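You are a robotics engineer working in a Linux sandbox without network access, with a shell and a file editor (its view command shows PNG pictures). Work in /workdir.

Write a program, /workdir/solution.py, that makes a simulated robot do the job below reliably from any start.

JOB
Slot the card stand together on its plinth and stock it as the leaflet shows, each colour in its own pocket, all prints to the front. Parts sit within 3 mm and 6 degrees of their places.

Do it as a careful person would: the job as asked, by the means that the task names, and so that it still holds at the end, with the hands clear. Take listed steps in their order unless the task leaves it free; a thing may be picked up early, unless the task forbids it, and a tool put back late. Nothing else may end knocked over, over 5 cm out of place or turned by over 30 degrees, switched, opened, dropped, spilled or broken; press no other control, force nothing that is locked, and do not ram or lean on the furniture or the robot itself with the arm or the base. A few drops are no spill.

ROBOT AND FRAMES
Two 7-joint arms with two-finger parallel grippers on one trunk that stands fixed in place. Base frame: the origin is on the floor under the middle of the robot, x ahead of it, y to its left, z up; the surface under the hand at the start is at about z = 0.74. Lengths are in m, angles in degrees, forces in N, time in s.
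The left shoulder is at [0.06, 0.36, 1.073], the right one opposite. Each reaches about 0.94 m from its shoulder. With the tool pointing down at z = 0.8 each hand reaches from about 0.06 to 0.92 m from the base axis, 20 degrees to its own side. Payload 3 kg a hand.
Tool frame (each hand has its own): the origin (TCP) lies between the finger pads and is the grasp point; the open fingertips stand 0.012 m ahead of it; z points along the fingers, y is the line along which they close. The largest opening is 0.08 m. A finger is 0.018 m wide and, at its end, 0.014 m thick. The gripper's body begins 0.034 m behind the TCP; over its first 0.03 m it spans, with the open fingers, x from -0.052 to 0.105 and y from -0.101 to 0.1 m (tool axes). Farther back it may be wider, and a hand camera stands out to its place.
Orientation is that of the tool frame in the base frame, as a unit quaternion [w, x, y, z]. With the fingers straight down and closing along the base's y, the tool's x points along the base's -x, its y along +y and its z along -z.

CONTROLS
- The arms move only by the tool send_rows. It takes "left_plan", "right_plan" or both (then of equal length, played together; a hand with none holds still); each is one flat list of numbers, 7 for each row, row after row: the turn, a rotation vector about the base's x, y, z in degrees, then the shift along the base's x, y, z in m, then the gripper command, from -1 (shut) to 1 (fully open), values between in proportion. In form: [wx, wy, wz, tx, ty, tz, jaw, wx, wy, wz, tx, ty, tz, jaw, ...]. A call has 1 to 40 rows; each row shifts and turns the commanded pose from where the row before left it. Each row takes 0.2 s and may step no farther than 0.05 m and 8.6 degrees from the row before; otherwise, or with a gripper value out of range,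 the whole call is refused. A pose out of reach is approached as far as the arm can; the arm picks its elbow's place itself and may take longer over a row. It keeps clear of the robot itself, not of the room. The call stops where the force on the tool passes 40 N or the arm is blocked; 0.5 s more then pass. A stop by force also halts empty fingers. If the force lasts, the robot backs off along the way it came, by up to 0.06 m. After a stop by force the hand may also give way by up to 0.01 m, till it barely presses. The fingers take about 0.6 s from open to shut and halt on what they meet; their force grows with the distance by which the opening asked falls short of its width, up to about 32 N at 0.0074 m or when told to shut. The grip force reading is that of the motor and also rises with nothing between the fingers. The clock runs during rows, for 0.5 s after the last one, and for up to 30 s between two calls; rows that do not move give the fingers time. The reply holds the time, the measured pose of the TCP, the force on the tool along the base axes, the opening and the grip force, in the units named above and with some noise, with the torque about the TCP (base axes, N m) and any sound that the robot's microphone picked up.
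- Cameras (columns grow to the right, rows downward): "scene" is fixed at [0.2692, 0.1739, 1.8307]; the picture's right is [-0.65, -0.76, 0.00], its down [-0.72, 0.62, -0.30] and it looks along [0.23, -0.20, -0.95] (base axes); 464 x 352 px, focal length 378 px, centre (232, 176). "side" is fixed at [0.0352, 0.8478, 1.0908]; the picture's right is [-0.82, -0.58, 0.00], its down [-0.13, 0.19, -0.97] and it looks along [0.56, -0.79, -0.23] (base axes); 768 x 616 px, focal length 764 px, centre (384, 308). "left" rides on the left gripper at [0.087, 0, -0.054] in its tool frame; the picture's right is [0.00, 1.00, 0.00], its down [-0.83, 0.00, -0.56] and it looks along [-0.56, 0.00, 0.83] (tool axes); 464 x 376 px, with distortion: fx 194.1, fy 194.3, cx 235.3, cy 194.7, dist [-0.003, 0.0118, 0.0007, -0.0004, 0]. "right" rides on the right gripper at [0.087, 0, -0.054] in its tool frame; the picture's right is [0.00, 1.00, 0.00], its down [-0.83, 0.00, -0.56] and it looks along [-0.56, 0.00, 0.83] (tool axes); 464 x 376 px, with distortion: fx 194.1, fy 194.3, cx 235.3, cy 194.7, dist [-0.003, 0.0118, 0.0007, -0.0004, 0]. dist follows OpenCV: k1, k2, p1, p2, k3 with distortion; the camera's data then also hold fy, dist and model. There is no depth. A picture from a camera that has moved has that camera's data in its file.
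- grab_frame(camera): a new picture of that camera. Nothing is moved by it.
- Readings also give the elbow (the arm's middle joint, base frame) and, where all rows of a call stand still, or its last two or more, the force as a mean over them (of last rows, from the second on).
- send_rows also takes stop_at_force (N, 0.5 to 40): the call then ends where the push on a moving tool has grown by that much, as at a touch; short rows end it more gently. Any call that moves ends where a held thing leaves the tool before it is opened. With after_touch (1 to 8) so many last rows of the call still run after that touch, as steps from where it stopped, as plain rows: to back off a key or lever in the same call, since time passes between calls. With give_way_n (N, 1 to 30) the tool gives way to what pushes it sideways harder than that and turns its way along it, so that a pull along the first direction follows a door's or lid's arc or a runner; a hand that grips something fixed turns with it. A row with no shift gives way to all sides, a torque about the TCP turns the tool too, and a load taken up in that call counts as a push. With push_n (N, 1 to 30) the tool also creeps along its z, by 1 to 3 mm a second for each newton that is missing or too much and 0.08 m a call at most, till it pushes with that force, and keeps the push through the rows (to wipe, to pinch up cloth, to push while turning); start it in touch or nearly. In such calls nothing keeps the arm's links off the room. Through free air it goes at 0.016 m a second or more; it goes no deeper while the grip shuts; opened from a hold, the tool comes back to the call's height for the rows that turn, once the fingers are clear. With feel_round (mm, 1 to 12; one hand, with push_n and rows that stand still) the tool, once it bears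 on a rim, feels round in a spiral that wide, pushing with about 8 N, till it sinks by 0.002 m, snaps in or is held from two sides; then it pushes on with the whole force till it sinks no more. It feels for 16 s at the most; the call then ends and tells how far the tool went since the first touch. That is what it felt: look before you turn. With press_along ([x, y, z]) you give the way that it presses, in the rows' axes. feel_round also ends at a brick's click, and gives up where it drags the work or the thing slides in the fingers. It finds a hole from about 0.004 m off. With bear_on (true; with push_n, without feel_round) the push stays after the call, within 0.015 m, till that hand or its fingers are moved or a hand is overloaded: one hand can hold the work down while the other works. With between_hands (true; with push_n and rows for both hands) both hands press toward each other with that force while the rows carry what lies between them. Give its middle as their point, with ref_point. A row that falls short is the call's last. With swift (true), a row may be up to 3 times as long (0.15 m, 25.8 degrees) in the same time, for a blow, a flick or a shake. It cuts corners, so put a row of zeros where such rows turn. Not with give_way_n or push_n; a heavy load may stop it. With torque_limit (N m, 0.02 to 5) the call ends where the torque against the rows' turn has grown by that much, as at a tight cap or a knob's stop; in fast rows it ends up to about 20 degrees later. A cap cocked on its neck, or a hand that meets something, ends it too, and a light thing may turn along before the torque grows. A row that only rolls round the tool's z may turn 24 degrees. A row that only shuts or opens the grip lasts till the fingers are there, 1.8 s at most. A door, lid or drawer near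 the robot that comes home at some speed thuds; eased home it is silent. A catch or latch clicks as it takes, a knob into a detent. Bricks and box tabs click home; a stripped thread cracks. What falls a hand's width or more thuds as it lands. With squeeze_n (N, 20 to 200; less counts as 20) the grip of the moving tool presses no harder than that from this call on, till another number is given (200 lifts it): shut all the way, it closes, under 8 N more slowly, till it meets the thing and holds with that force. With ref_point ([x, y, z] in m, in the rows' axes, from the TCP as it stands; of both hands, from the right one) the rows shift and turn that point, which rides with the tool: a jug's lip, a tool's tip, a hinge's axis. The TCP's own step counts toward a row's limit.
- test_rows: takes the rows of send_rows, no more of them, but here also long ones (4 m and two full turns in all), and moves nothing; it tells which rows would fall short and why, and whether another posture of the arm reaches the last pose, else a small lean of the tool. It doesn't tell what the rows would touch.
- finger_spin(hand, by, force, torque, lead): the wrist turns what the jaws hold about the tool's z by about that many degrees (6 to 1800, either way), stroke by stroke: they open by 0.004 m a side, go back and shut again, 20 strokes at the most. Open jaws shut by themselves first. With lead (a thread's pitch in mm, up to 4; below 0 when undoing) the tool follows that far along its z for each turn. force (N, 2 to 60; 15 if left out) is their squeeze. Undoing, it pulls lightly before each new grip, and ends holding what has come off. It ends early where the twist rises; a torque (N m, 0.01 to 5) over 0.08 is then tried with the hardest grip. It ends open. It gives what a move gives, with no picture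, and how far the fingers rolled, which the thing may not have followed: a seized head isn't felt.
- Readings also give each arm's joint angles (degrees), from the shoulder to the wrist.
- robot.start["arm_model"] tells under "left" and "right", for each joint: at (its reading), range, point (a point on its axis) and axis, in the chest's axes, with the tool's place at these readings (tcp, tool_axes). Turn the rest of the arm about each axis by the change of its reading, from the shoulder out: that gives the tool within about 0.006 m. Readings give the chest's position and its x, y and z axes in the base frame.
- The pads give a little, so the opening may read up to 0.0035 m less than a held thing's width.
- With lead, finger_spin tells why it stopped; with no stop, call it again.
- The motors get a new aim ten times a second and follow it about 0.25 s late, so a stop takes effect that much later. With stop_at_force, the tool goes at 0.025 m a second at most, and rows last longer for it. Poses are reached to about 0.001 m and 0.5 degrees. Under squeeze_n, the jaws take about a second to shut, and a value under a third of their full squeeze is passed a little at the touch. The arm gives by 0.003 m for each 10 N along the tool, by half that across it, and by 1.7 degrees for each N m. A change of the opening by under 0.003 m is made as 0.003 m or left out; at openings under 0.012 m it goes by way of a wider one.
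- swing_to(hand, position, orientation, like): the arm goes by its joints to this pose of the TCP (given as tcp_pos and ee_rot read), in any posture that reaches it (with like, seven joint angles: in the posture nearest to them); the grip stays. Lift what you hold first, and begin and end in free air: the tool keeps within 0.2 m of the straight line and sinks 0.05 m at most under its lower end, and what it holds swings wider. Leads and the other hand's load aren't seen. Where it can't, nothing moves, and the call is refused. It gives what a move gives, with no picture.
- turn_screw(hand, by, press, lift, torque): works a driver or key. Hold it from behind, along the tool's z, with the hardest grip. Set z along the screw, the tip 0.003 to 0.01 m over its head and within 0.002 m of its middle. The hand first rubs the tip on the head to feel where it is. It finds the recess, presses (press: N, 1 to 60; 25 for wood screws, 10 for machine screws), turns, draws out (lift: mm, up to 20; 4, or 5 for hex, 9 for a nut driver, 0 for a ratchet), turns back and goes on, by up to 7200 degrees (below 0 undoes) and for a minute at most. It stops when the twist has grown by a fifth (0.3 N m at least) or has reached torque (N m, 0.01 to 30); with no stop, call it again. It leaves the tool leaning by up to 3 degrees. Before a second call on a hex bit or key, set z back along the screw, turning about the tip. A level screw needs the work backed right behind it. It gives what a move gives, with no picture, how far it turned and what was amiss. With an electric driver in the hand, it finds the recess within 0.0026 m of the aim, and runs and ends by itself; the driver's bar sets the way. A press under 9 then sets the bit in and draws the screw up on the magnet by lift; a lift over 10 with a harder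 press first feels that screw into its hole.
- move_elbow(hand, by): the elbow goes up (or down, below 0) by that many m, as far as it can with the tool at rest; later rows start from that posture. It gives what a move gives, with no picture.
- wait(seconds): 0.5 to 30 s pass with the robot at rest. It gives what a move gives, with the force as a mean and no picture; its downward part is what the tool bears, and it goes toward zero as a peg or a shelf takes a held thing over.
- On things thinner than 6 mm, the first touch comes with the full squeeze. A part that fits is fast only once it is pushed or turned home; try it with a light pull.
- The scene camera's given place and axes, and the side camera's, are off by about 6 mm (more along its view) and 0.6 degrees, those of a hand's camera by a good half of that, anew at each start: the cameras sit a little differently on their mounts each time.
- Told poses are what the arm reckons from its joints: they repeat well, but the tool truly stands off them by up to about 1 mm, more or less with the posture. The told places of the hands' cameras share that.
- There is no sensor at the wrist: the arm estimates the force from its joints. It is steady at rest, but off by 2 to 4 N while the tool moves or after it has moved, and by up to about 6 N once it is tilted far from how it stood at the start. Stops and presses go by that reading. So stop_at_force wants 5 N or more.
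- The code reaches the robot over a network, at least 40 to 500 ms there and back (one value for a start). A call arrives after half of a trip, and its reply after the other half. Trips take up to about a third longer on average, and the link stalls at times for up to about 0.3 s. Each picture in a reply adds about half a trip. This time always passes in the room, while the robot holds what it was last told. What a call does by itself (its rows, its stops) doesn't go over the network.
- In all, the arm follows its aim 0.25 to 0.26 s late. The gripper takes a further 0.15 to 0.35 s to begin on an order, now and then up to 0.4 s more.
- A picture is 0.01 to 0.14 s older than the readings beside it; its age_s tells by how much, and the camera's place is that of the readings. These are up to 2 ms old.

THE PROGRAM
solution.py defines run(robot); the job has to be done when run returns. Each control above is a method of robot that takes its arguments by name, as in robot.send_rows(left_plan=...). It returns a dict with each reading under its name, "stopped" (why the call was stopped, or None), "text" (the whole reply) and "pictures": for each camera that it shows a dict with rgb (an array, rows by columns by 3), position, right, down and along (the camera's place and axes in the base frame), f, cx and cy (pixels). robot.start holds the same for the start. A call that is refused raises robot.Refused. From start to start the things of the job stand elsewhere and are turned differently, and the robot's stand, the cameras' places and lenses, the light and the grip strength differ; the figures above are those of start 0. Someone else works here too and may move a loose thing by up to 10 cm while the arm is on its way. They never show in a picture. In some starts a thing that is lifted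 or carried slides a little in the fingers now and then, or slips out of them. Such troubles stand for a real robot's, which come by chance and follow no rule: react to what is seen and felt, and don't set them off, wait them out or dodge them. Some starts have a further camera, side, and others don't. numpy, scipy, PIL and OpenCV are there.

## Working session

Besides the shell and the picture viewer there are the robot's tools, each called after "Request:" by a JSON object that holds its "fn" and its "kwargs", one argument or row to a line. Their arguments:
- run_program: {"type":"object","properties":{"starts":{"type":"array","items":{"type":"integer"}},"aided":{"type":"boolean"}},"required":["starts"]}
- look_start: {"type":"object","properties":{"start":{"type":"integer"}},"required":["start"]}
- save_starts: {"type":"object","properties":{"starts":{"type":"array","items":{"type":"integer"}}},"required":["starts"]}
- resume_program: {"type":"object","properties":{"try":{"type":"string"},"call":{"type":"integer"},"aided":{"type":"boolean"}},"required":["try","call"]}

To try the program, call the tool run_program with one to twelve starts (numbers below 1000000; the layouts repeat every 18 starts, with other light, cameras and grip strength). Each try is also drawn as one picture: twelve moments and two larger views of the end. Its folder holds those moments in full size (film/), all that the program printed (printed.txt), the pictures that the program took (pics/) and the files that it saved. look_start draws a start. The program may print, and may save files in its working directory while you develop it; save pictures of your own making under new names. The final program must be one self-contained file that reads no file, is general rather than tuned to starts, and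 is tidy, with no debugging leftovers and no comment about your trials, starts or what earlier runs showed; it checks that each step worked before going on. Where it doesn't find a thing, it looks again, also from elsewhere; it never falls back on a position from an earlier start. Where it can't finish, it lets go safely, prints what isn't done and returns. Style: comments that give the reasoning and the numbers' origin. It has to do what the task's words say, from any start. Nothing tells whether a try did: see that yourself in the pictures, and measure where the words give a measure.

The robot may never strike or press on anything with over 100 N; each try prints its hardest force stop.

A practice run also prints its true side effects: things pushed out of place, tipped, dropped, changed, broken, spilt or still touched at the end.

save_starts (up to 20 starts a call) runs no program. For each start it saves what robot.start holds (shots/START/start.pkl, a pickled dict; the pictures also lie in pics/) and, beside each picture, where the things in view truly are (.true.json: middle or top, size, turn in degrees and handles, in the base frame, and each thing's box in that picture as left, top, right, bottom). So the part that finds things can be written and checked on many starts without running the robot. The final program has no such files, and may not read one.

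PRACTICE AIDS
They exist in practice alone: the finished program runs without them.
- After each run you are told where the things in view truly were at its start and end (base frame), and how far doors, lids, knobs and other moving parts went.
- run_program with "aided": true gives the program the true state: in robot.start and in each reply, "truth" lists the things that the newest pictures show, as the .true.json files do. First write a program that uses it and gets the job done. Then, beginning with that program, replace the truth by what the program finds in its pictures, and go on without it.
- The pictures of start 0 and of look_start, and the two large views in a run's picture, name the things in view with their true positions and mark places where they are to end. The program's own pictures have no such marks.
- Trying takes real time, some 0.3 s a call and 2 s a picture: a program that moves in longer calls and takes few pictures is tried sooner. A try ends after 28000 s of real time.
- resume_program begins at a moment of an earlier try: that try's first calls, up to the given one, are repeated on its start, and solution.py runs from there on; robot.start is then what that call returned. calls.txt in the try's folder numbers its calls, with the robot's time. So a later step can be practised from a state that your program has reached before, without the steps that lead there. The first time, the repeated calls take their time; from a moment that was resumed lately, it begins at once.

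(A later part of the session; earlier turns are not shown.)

```bash
cd /workdir && ls && wc -l src/*.py && cat src/a_head.py src/b_parts.py
```

```text
__pycache__
build.py
cal0.pkl
cal1.pkl
core0.py
data
det.sh
dev.py
lib.py
log0.pkl
log1.pkl
m1.py
m2.py
meas.py
off.py
pics
runs
shots
solution.py
src
start0
t.py
t_det.py
tools.py
v
x_collect.py
   81 src/a_head.py
  124 src/b_parts.py
  135 src/c_body.py
  205 src/d_sight.py
  281 src/e_find.py
  107 src/f_arm.py
  188 src/g_cell.py
   89 src/h_plan.py
 1210 total
"""Slots the card stand together on its plinth and stocks it as its leaflet shows."""
import collections
import copy
import functools
import itertools

import cv2
import numpy as np
from scipy.spatial.transform import Rotation

MM = 0.001
DEG = np.pi / 180
TABLE = 0.74  # height of the table top, from the task
HANDS = ("left", "right")


# ---------------------------------------------------------------- poses (4 x 4 matrices)

def pose(place=(0, 0, 0), axes=None):
    out = np.eye(4)
    out[:3, 3] = place
    if axes is not None:
        out[:3, :3] = axes
    return out


def shift(x=0.0, y=0.0, z=0.0):
    """A shift, in mm."""
    return pose(np.array([x, y, z]) * MM)


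def turn(axis, degrees):
    return pose(axes=Rotation.from_euler(axis, degrees, degrees=True).as_matrix())


def inv(T):
    return np.linalg.inv(T)


def put(T, points):
    return np.asarray(points) @ T[:3, :3].T + T[:3, 3]


def from_twist(v):
    """The pose of a shift (m) and a rotation vector (rad); also for a stack of them."""
    v = np.asarray(v, float)
    out = np.zeros(v.shape[:-1] + (4, 4))
    out[..., :3, :3] = Rotation.from_rotvec(v[..., 3:].reshape(-1, 3)).as_matrix().reshape(v.shape[:-1] + (3, 3))
    out[..., :3, 3] = v[..., :3]
    out[..., 3, 3] = 1
    return out


def to_twist(T):
    return np.r_[T[:3, 3], Rotation.from_matrix(T[:3, :3]).as_rotvec()]


def apart(A, B):
    """Distance (mm) and angle (degrees) between two poses."""
    v = to_twist(inv(A) @ B)
    return np.linalg.norm(v[:3]) / MM, np.linalg.norm(v[3:]) / DEG


def between(A, B, share):
    return A @ from_twist(to_twist(inv(A) @ B) * share)


def heading(T):
    """Direction of the x axis, seen from above, in degrees."""
    return np.arctan2(T[1, 0], T[0, 0]) / DEG


def raised(T, mm):
    return shift(z=mm) @ T


def boxes_mm(rows):
    """Boxes as (n, axis, low/high) in m, from rows [x0, x1, y0, y1, z0, z1] in mm."""
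    return np.array(rows, float).reshape(-1, 3, 2) * MM


# ---------------------------------------------------------------- the parts
# Sizes are in mm, measured in close-ups of the hand cameras. In a part's own frame x points
# to the right, y to the rear and z up, as it is to stand in the finished stand.

class Shape:
    """A solid of boxes less cut-outs. `edges` holds, for each sharp edge, its two ends and
    the outward normals of the two faces that meet there."""

    def __init__(self, solid, cut=()):
        solid, cut = boxes_mm(solid), boxes_mm(cut)
        lines = [np.unique(np.round(np.r_[solid[:, a].ravel(), cut[:, a].ravel()], 8))
                 for a in range(3)]
        middles = np.stack(np.meshgrid(*[(g[1:] + g[:-1]) / 2 for g in lines], indexing="ij"), -1)

        def inside(boxes):
            m = middles[..., None, :]
            return ((m > boxes[:, :, 0]) & (m < boxes[:, :, 1])).all(-1).any(-1)

        full = inside(solid) & ~inside(cut)
        self.hull = solid
        self.boxes = self._merge(full, lines)
        self.edges = self._sharp_edges(full, lines)
        self.low, self.high = solid[:, :, 0].min(0), solid[:, :, 1].max(0)
        self.middle = (self.low + self.high) / 2
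        self.corners = self.edges[:, :2].reshape(-1, 3)

    def skin(self, pitch):
        """Points about `pitch` mm apart all over the surface, and their normals times their areas."""
        points, normals = [], []
        for box in self.boxes:
            size = box[:, 1] - box[:, 0]
            counts = np.ceil(size / (pitch * MM)).astype(int)
            for a, side in np.ndindex(3, 2):
                ticks = [box[i, 0] + (np.arange(n) + 0.5) * size[i] / n for i, n in enumerate(counts)]
                ticks[a] = box[a, side]
                face = np.stack(np.meshgrid(*ticks), -1).reshape(-1, 3)
                points.append(face)
                normals.append(np.tile(np.eye(3)[a] * (2 * side - 1) * size.prod() / size[a] / len(face),
                                       (len(face), 1)))
        points, normals = np.concatenate(points), np.concatenate(normals)
        bare = Solids([(self.boxes, np.eye(4))]).to_points(points + np.sign(normals) * 0.2 * MM).min(1) > 0
        return points[bare], normals[bare]

    @staticmethod
    def _merge(full, lines):
        boxes, left = [], full.copy()
        for first in np.argwhere(full):
            if left[tuple(first)]:
                end = first + 1
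                for a in range(3):
                    while end[a] < full.shape[a]:
                        end[a] += 1
                        if not full[tuple(map(slice, first, end))].all():
                            end[a] -= 1
                            break
                left[tuple(map(slice, first, end))] = False
                boxes.append([[lines[a][first[a]], lines[a][end[a]]] for a in range(3)])
        return np.array(boxes)

    @staticmethod
    def _sharp_edges(full, lines):
        # A grid line is an outer edge where just one of the four cells round it is solid.
        padded, edges = np.pad(full, 1), []
        for a in range(3):
            b, c = (a + 1) % 3, (a + 2) % 3
            cells = padded.transpose(a, b, c)
            for j, k in np.ndindex(len(lines[b]), len(lines[c])):
                last = None
                for i in range(len(lines[a]) - 1):
                    four = cells[i + 1, j:j + 2, k:k + 2]
                    normals = tuple(1 - 2 * np.argwhere(four)[0]) if four.sum() == 1 else None
                    if normals and normals == last:
                        edges[-1][1, a] = lines[a][i + 1]
                    elif normals:
                        edge = np.zeros((4, 3))
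                        edge[:2, a] = lines[a][i:i + 2]
                        edge[:2, b], edge[:2, c] = lines[b][j], lines[c][k]
                        edge[2, b], edge[3, c] = normals
                        edges.append(edge)
                    last = normals
        return np.array(edges)


CHEEK_X, CHEEK_Y = 70, 11  # middle of a long slot in the plinth
SIGN_Y = -74               # middle of the short slot
SLOT_DEPTH = 12
NOTCH_Y = (-54, -18, 18, 54)              # a cheek's notches, front to rear
NOTCH_FLOOR = (23.4, 23.4, 53.4, 83.4)
STEP_TOP = (37.4, 37.4, 67.4, 97.4, 109.2)  # front post, three steps, rear post
BOARD_HEIGHT = (58, 88, 88, 99.3)
BOARD_NOTCH = 10


def board_shape(height):
    shape = Shape([[-98, 98, -2.5, 2.5, 0, height]],
                  [[x - 2.8, x + 2.8, -2.5, 2.5, 0, BOARD_NOTCH] for x in (-CHEEK_X, CHEEK_X)])
    # The top corners are rounded over 6 mm, so no edge runs into them.
    ends = shape.edges[:, :2]
    corner = (abs(ends[..., 0]) > 97 * MM) & (ends[..., 2] > (height - 1) * MM)
    along = np.sign(ends[:, ::-1] - ends)
    ends += along * corner[..., None] * 6 * MM
    shape.edges = shape.edges[~(corner.all(1) & (along[:, 0, 1] != 0))]
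    return shape


PLINTH = Shape([[-100, 100, -89, 89, -16, 0]],
               [[x - 2.75, x + 2.75, CHEEK_Y - 68.3, CHEEK_Y + 68.3, -SLOT_DEPTH, 0]
                for x in (-CHEEK_X, CHEEK_X)]
               + [[-35.3, 35.3, SIGN_Y - 2.75, SIGN_Y + 2.75, -SLOT_DEPTH, 0]])
CHEEK = Shape([[-2.5, 2.5, a, b, 0, top]
               for a, b, top in zip((-68,) + NOTCH_Y, NOTCH_Y + (68,), STEP_TOP)],
              [[-2.5, 2.5, y - 2.78, y + 2.78, floor, 110] for y, floor in zip(NOTCH_Y, NOTCH_FLOOR)])
BOARDS = [board_shape(height) for height in BOARD_HEIGHT]
SIGN = Shape([[-35, 35, -2.5, 2.5, 0, 44]])
SHELF = Shape([[-90.5, 90.5, -14.7, 14.7, 0, 5], [-2.5, 2.5, -14.7, 14.7, 0, 60],
               [-90.5, -85.5, -14.7, 14.7, 0, 30], [85.5, 90.5, -14.7, 14.7, 0, 30]])
PACK = Shape([[-38, 38, -12, 12, -50, 50]])  # the print is on the face y = -12
RACK = Shape([[-118, 118, -158, 158, 0, 8]])  # holds the flat parts upright between low posts
TRAY = Shape([[-120, 120, -162.5, 162.5, 0, 8]])
# The leaflet's face is y = 0 and leans back by 30 degrees; the box takes in its prop as well.
LEAFLET = Shape([[-211, 211, 0, 90, 0, 300]])
MAP_CELLS = [(x, z) for z in (35, 49, 63) for x in (85, 118)]  # front left ... rear right
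```

```bash
cd /workdir && cat src/c_body.py src/d_sight.py
```

```text
# ---------------------------------------------------------------- the robot's body

DOWN = turn("y", 180)  # fingers down, camera toward the robot
# The hand camera in the tool frame, from the task.
CAMERA = pose([0.087, 0, -0.054], np.c_[[0, 1, 0], [-0.8278, 0, -0.5611], [-0.5611, 0, 0.8278]])
# The gripper in the tool frame: spans from the task, split into the palm with its chamfer,
# the flange, the camera and the camera's rod.
PALM = boxes_mm([[-44, 26, -101, 101, -46, -34], [-52, 32, -101, 101, -112, -42],
                 [-65, 65, -70, 70, -160, -112], [72, 106, -20, 20, -86, -41],
                 [30, 75, -9, 9, -112, -64]])


def finger_boxes(gap):
    """Both fingers at an opening in mm: 18 x 14 mm at the tip, 26 mm thick at the root."""
    g = gap / 2
    one = [[-9, 9, g, g + 14, -8, 12], [-10, 10, g, g + 21, -18, -8], [-11, 11, g + 1, g + 27, -40, -18]]
    return boxes_mm(one + [[a, b, -d, -c, e, f] for a, b, c, d, e, f in one])


class Solids:
    """Oriented boxes in the base frame: middles, axes (columns) and half sizes."""

    def __init__(self, bodies):
        self.middle = np.concatenate([put(T, B.mean(2)) for B, T in bodies])
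        self.axes = np.concatenate([np.tile(T[:3, :3], (len(B), 1, 1)) for B, T in bodies])
        self.half = np.concatenate([(B[:, :, 1] - B[:, :, 0]) / 2 for B, _ in bodies])

    @property
    def corners(self):
        signs = np.array(list(np.ndindex(2, 2, 2))) * 2 - 1
        return self.middle[:, None] + np.einsum("mij,mkj->mki", self.axes, signs * self.half[:, None])

    def to_points(self, points):
        """Distance from points (..., 3) to each box."""
        local = np.einsum("...mi,mij->...mj", points[..., None, :] - self.middle, self.axes)
        return np.linalg.norm(np.maximum(abs(local) - self.half, 0), axis=-1)

    def clearance(self, boxes, poses, far=0.04):
        """For each pose, how far `boxes` stay from these (separating axes; `far` at most)."""
        poses = np.asarray(poses).reshape(-1, 4, 4)
        middles = np.einsum("nij,bj->nbi", poses[:, :3, :3], boxes.mean(2)) + poses[:, None, :3, 3]
        half = (boxes[:, :, 1] - boxes[:, :, 0]) / 2
        n, b, m = np.nonzero(self.to_points(middles) - np.linalg.norm(half, axis=1)[:, None] < far)
        own, other = poses[n, :3, :3].transpose(0, 2, 1), self.axes[m].transpose(0, 2, 1)
        crossed = np.cross(own[:, :, None], other[:, None]).reshape(-1, 9, 3)
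        length = np.linalg.norm(crossed, axis=2, keepdims=True)
        lines = np.concatenate([own, other, np.where(length > 1e-4, crossed / (length + 1e-12), own[:, :1])], 1)
        gap = (abs(lines @ (middles[n, b] - self.middle[m])[..., None])
               - abs(lines @ poses[n, :3, :3]) @ half[b, :, None]
               - abs(lines @ self.axes[m]) @ self.half[m, :, None])
        out = np.full(len(poses), far)
        np.minimum.at(out, n, gap.max((1, 2)))
        return out

    def hide(self, points, eye):
        """Which of the points a box hides from the eye."""
        start = np.einsum("nmi,mij->nmj", points[:, None] - self.middle, self.axes)
        ray = np.einsum("mi,mij->mj", eye - self.middle, self.axes) - start
        ray[abs(ray) < 1e-9] = 1e-9
        a, b = (-self.half - start) / ray, (self.half - start) / ray
        enter, leave = np.minimum(a, b).max(2), np.maximum(a, b).min(2)
        return ((enter < leave) & (leave > 0) & (enter < 1)).any(1)


class Kinematics:
    """One arm after robot.start["arm_model"], for stacks of postures (joint angles in rad)."""

    # Balls that cover the links, as (from joint, to joint, share of the way, radius).
    BALLS = ([(1, 2, s, 0.075) for s in (0.5, 0.75, 1)] + [(3, 3, 0, 0.085)]
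             + [(3, 5, s, 0.08) for s in (0.25, 0.45, 0.65, 0.85)] + [(5, 5, 0, 0.08)])

    def __init__(self, model, chest):
        self.at = np.array(model["at"]) * DEG
        self.low, self.high = np.array(model["range"]).T * DEG
        self.points = put(chest, model["point"])
        axes = np.array(model["axis"]) @ chest[:3, :3].T
        self.axes = axes / np.linalg.norm(axes, axis=1, keepdims=True)
        self.home = chest @ pose(model["tcp"], Rotation.from_matrix(np.array(model["tool_axes"]).T).as_matrix())
        self.cross = np.cross(np.eye(3)[None], self.axes[:, None])
        self.side = np.sign(self.points[0, 1])  # 1 for the left arm, -1 for the right

    def chain(self, q):
        """Tool poses, and each joint's point and axis."""
        q = np.atleast_2d(q) - self.at
        R, p = np.tile(np.eye(3), (len(q), 1, 1)), np.zeros((len(q), 3))
        points, axes = [], []
        for j, K in enumerate(self.cross):
            points.append(R @ self.points[j] + p)
            axes.append(R @ self.axes[j])
            angle = q[:, j, None, None]
            R = R @ (np.eye(3) + np.sin(angle) * K + (1 - np.cos(angle)) * (K @ K))
            p = points[-1] - R @ self.points[j]
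        tool = np.tile(np.eye(4), (len(q), 1, 1))
        tool[:, :3, :3], tool[:, :3, 3] = R @ self.home[:3, :3], R @ self.home[:3, 3] + p
        return tool, np.stack(points, 1), np.stack(axes, 1)

    def balls(self, q):
        """Middles (n, balls, 3) and radii of the links, from the upper arm to the flange."""
        tool, points, _ = self.chain(q)
        middles = [points[:, a] + (points[:, b] - points[:, a]) * s for a, b, s, _ in self.BALLS]
        middles += [tool[:, :3, 3] - tool[:, :3, 2] * back for back in (0.17, 0.225)]
        return np.stack(middles, 1), np.array([ball[3] for ball in self.BALLS] + [0.06, 0.065])

    def solve(self, poses, seed=None):
        """Postures for tool poses, and the room (degrees) each leaves to its joint limits,
        which is below 0 where the pose is out of reach. Without a seed the elbow is up."""
        poses = np.asarray(poses).reshape(-1, 4, 4)
        if seed is None:
            q = np.tile(np.array([0, 15, 0, 120, 0, 45, 0]) * DEG, (len(poses), 1))
            wrist = poses[:, :3, 3] - 0.15 * poses[:, :3, 2] - self.points[0]
            q[:, 0] = -self.side * np.arctan2(wrist[:, 1], wrist[:, 0])
            twist = self.chain(q)[0][:, :3, :3].transpose(0, 2, 1) @ poses[:, :3, :3]
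            roll = -self.side * np.arctan2(twist[:, 1, 0] - twist[:, 0, 1], twist[:, 0, 0] + twist[:, 1, 1])
            centre = (self.low[6] + self.high[6]) / 2
            q[:, 6] = (roll - centre + np.pi) % (2 * np.pi) + centre - np.pi
        else:
            q = np.broadcast_to(seed, (len(poses), 7)).copy()
        for step in range(24):
            tool, points, axes = self.chain(q)
            error = np.c_[poses[:, :3, 3] - tool[:, :3, 3], 0.3 * Rotation.from_matrix(
                poses[:, :3, :3] @ tool[:, :3, :3].transpose(0, 2, 1)).as_rotvec()]
            J = np.concatenate([np.cross(axes, tool[:, None, :3, 3] - points), 0.3 * axes], 2)
            back = J @ np.linalg.inv(J.transpose(0, 2, 1) @ J + 2e-4 * np.eye(6))
            # The spare freedom keeps the elbow up and the joints 25 degrees off their limits.
            wish = np.maximum(self.low + 25 * DEG - q, 0) + np.minimum(self.high - 25 * DEG - q, 0)
            wish[:, 2] -= 0.25 * q[:, 2]
            wish *= step < 18 and seed is None
            move = (back @ (error - np.einsum("nj,njk->nk", wish, J))[..., None])[..., 0] + wish
            move *= np.minimum(1, 0.4 / (abs(move).max(1, keepdims=True) + 1e-9))
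            q = np.clip(q + move, self.low, self.high)
        room = np.minimum(q - self.low, self.high - q)
        room[:, 3] = np.minimum(room[:, 3], q[:, 3] - 30 * DEG)  # at 27 degrees the arm is stretched
        return q, np.where(np.linalg.norm(error, axis=1) < MM, room.min(1) / DEG, -1)


# ---------------------------------------------------------------- pictures and exact poses

class Link:
    """A pose that rides on a parent (an arm or another link) or stands in the base frame."""

    def __init__(self, local=None, parent=None):
        self.local, self.parent = local, parent

    @property
    def chain(self):
        return (self.parent.chain if self.parent else []) + [self]

    @property
    def T(self):
        return self.parent.T @ self.local if self.parent else self.local

    def attach(self, parent):
        self.local, self.parent = inv(parent.T) @ self.T if parent else self.T, parent


class Thing(Link):
    def __init__(self, name, shape, colour):
        super().__init__()
        self.name, self.shape, self.colour = name, shape, colour


def solids_of(things):
    return Solids([(thing.shape.boxes, thing.T) for thing in things])


# Hue (degrees), saturation and value that each material spans once white is balanced, as measured
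# under many lights. The first entry that fits a pixel names it.
KINDS = {"pink": (-58, -4, 0.13, 0.52, 0.22, 2), "red": (-8, 9, 0.4, 1, 0.15, 2),
         "yellow": (45, 68, 0.38, 1, 0.2, 2), "green": (92, 130, 0.26, 1, 0.1, 2),
         "blue": (205, 244, 0.26, 1, 0.08, 2), "purple": (252, 300, 0.22, 1, 0.08, 2),
         "wood": (30, 50, 0.18, 0.62, 0.35, 2), "pale": (28, 66, 0.09, 0.3, 0.6, 2),
         "brown": (8, 30, 0.1, 1, 0.16, 0.85), "mat": (135, 165, 0.24, 0.7, 0.16, 2),
         "teal": (110, 190, 0.1, 0.24, 0.2, 2), "white": (-60, 300, 0, 0.2, 0.33, 2),
         "dark": (-60, 300, 0, 1, 0, 0.33)}
NAMES = list(KINDS) + ["other", "hidden", "print"]
HIDDEN = NAMES.index("hidden")
PACK_COLOURS = tuple(NAMES[:6])


def white_of(rgb):
    """The colour cast: table, leaflet and fingers make near-white the commonest pale colour."""
    pale = rgb[::3, ::3].reshape(-1, 3)
    pale = pale[(pale.max(1) < 250) & (pale.min(1) > 60)]
    casts, cast = np.log(pale[:, ::2] / pale[:, 1:2]), np.array([0.04, -0.05])
    for radius in (0.2, 0.15, 0.1, 0.06, 0.04, 0.04):
        near = np.linalg.norm(casts - cast, axis=1) < radius
        cast = casts[near].mean(0) if near.any() else cast
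    return np.exp([cast[0], 0, cast[1]])


class Mount(Link):
    """What all pictures of a camera share: its error against the told place, and its cast."""

    def __init__(self):
        super().__init__(np.eye(4))
        self.casts = []


class View:
    """One picture, freed of its distortion; `robot` holds the boxes of what moves and hides."""

    def __init__(self, picture, mount, robot):
        # The told centre counts from the picture's corner, OpenCV from the first pixel's middle.
        self.focal = np.array([picture["f"], picture.get("fy", picture["f"])])
        self.centre = np.array([picture["cx"], picture["cy"]]) - 0.5
        K = np.r_[np.c_[np.diag(self.focal), self.centre], [[0, 0, 1]]]
        rgb = np.asarray(picture["rgb"], np.float32)
        self.size = rgb.shape[1::-1]
        maps = cv2.initUndistortRectifyMap(K, np.array(picture.get("dist", [0.0] * 5), float), None, K,
                                           self.size, cv2.CV_32FC1)
        self.rgb = cv2.remap(rgb, *maps, cv2.INTER_CUBIC, borderMode=cv2.BORDER_REPLICATE)
        axes = Rotation.from_matrix(np.c_[picture["right"], picture["down"], picture["along"]])
        # The chain from the base frame to the camera; `stand` can take up an error of the arm.
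        self.mount = mount
        self.stand = Link(np.eye(4), mount)
        self.base = Link(inv(pose(picture["position"], axes.as_matrix())), self.stand)
        self.robot = robot
        mount.casts.append(white_of(rgb))
        balanced = cv2.GaussianBlur(self.rgb, (0, 0), 0.6).clip(0) / (255 * np.median(mount.casts, 0))
        hue, sat, val = cv2.split(cv2.cvtColor(balanced.astype(np.float32), cv2.COLOR_RGB2HSV))
        hue = (hue + 60) % 360 - 60
        fits = [(hue >= a) & (hue <= b) & (sat >= c) & (sat <= d) & (val >= e) & (val <= f)
                for a, b, c, d, e, f in KINDS.values()]
        self.kinds = np.select(fits, range(len(fits)), NAMES.index("other")).astype(np.uint8)
        # Where the mat meets wood, the blur mixes a thin line of the green pack's hue.
        mat, wood = [cv2.dilate(np.uint8(self.shows(*names)), np.ones((5, 5))) > 0
                     for names in (("mat", "teal"), ("wood", "pale", "brown"))]
        self.kinds[self.shows("green") & mat & wood] = NAMES.index("other")

    def shows(self, *names):
        return np.isin(self.kinds, [NAMES.index(name) for name in names])

    @property
    def eye(self):
        return inv(self.base.T)[:3, 3]

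    def pixels(self, points):
        """Where points in the camera's frame are seen."""
        return points[..., :2] / np.maximum(points[..., 2:], 0.01) * self.focal + self.centre

    def project(self, points):
        return self.pixels(put(self.base.T, points))

    def cover(self, solids):
        """Mask of the pixels that these boxes cover, and one pixel more."""
        mask = np.zeros(self.kinds.shape, np.uint8)
        for corners in put(self.base.T, solids.corners):
            if corners[:, 2].max() > 0.02:
                cv2.fillConvexPoly(mask, cv2.convexHull(self.pixels(corners).round().astype(np.int32)), 1)
        return cv2.dilate(mask, np.ones((3, 3))) > 0

    def edge_samples(self, thing, solids, reach):
        """Points on the thing's edges that are in sight, 4 pixels apart, and the edges' normals."""
        edges, T, eye = thing.shape.edges, thing.T, self.eye
        ends = self.project(put(T, edges[:, :2]))
        run = ends[:, 1] - ends[:, 0]
        length = np.linalg.norm(run, axis=1)
        facing = (np.einsum("nfi,ni->nf", edges[:, 2:], put(inv(T), eye) - edges[:, 0]) > 0).sum(1)
        counts = np.clip(length / 4 - 0.3, 0, 80).astype(int) * (facing > 0)
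        edge = np.repeat(np.arange(len(edges)), counts)
        share = np.concatenate([(np.arange(n) + 0.65) / (n + 0.3) for n in counts])
        points = edges[edge, 0] + (edges[edge, 1] - edges[edge, 0]) * share[:, None]
        outside = put(T, points + edges[edge, 2:].sum(1) * 0.3 * MM)
        at = self.project(outside)
        keep = (at > 8).all(1) & (at < np.array(self.size) - 9).all(1) & (put(self.base.T, outside)[:, 2] > 0.03)
        keep[keep] = ~solids.hide(outside[keep], eye) & ~self.robot.hide(outside[keep], eye)
        points, at, edge = points[keep], at[keep], edge[keep]
        along = run[edge] / length[edge, None]
        normals = along[:, ::-1] * [-1, 1]
        # A faint crease close beside the outline would be taken for that outline.
        offsets = at[facing[edge] == 1] - at[:, None]
        beside = ((abs(np.einsum("nmi,ni->nm", offsets, normals)) < max(3, reach + 1))
                  & (abs(np.einsum("nmi,ni->nm", offsets, along)) < 2.5)).any(1)
        keep = (facing[edge] == 1) | ~beside
        return points[keep], normals[keep]

    def find_edges(self, at, normals, reach):
        """The sharpest change of colour within reach across each pixel place, and a weight."""
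        steps = np.arange(-reach - 1, reach + 1.01, 0.25)
        grid = (at[:, None, None] + normals[:, None, None] * steps[:, None]
                + (normals[:, ::-1] * [1, -1])[:, None, None] * np.linspace(-2, 2, 5)[:, None, None])
        grid = grid.reshape(len(at), -1, 2).astype(np.float32)
        profile = cv2.remap(self.rgb, grid, None, cv2.INTER_CUBIC).reshape(len(at), 5, -1, 3).mean(1)
        slope, steps = np.linalg.norm(profile[:, 6:] - profile[:, :-6], axis=2), steps[4:-4]
        before, here, after = slope[:, :-2], slope[:, 1:-1], slope[:, 2:]
        merit = here * (here >= before) * (here > after) * np.exp(-0.5 * (steps / (0.7 * reach)) ** 2)
        best = np.arange(len(at)), merit.argmax(1)
        bend = before[best] - 2 * here[best] + after[best] - 1e-9
        offset = steps[best[1]] + 0.125 * np.clip((before[best] - after[best]) / bend, -1, 1)
        # Grain gives slopes of up to about 6 grey levels; from 30 on an edge is certain.
        return at + normals * offset[:, None], np.clip((here[best] - 6) / 24, 0, 1) * (merit[best] > 0)


def spread(mm, degrees):
    """How far a pose may be off: one number or three for the shifts, and so for the turns."""
    return np.r_[np.broadcast_to(mm, 3) * MM, np.broadcast_to(degrees, 3) * DEG] + 1e-7


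def fit(views, shown, free, scene, reaches=(4, 3, 2, 1.5, 1.5)):
    """Moves the links in `free` (each with its spread) until the edges of the things `shown` lie
    on edges in the views; `scene` lists all that can hide them. Returns for each shown thing the
    share of its edge samples that found an edge, and their number."""
    column = {link: 6 * i for i, link in enumerate(free)}
    guess = [inv(link.local) for link in free]
    stiffness = np.concatenate(list(free.values())) ** -2
    for reach in reaches:
        solids, marks = solids_of(scene), []
        for view in views:
            for thing in shown:
                points, normals = view.edge_samples(thing, solids, reach)
                if len(points):
                    found, weights = view.find_edges(view.project(put(thing.T, points)), normals, reach)
                    marks.append((view, thing, points, normals, found, weights))
        for _ in range(3):
            H = np.diag(stiffness)
            pull = stiffness * np.concatenate([to_twist(G @ link.local) for G, link in zip(guess, free)])
            tally = {thing: np.zeros(2) for thing in shown}
            for view, thing, points, normals, found, weights in marks:
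                chain, stages = view.base.chain + thing.chain, []
                for link in chain[::-1]:
                    stages.insert(0, points)
                    points = put(link.local, points)
                miss = ((view.pixels(points) - found) * normals).sum(1)
                scaled = normals * view.focal / points[:, 2:]
                lever = np.c_[scaled, -(scaled * points[:, :2]).sum(1) / points[:, 2]]
                J = np.zeros((len(points), len(pull)))
                for link, stage in zip(chain, stages):
                    lever = lever @ link.local[:3, :3]
                    if link in column:
                        J[:, column[link]:column[link] + 6] = np.c_[lever, np.cross(stage, lever)]
                # Neighbouring samples share their errors, so each counts as good to 0.7 pixels.
                trust = weights / (1 + (miss / (0.3 * reach)) ** 2) / 0.7 ** 2
                H += J.T @ (J * trust[:, None])
                pull += J.T @ (trust * miss)
                tally[thing] += ((weights > 0.1) & (abs(miss) < 1)).sum(), len(miss)
            for link, move in zip(free, np.linalg.solve(H, -pull).reshape(-1, 6)):
                link.local = link.local @ from_twist(move)
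    return {thing: (good / max(count, 1), count) for thing, (good, count) in tally.items()}
```

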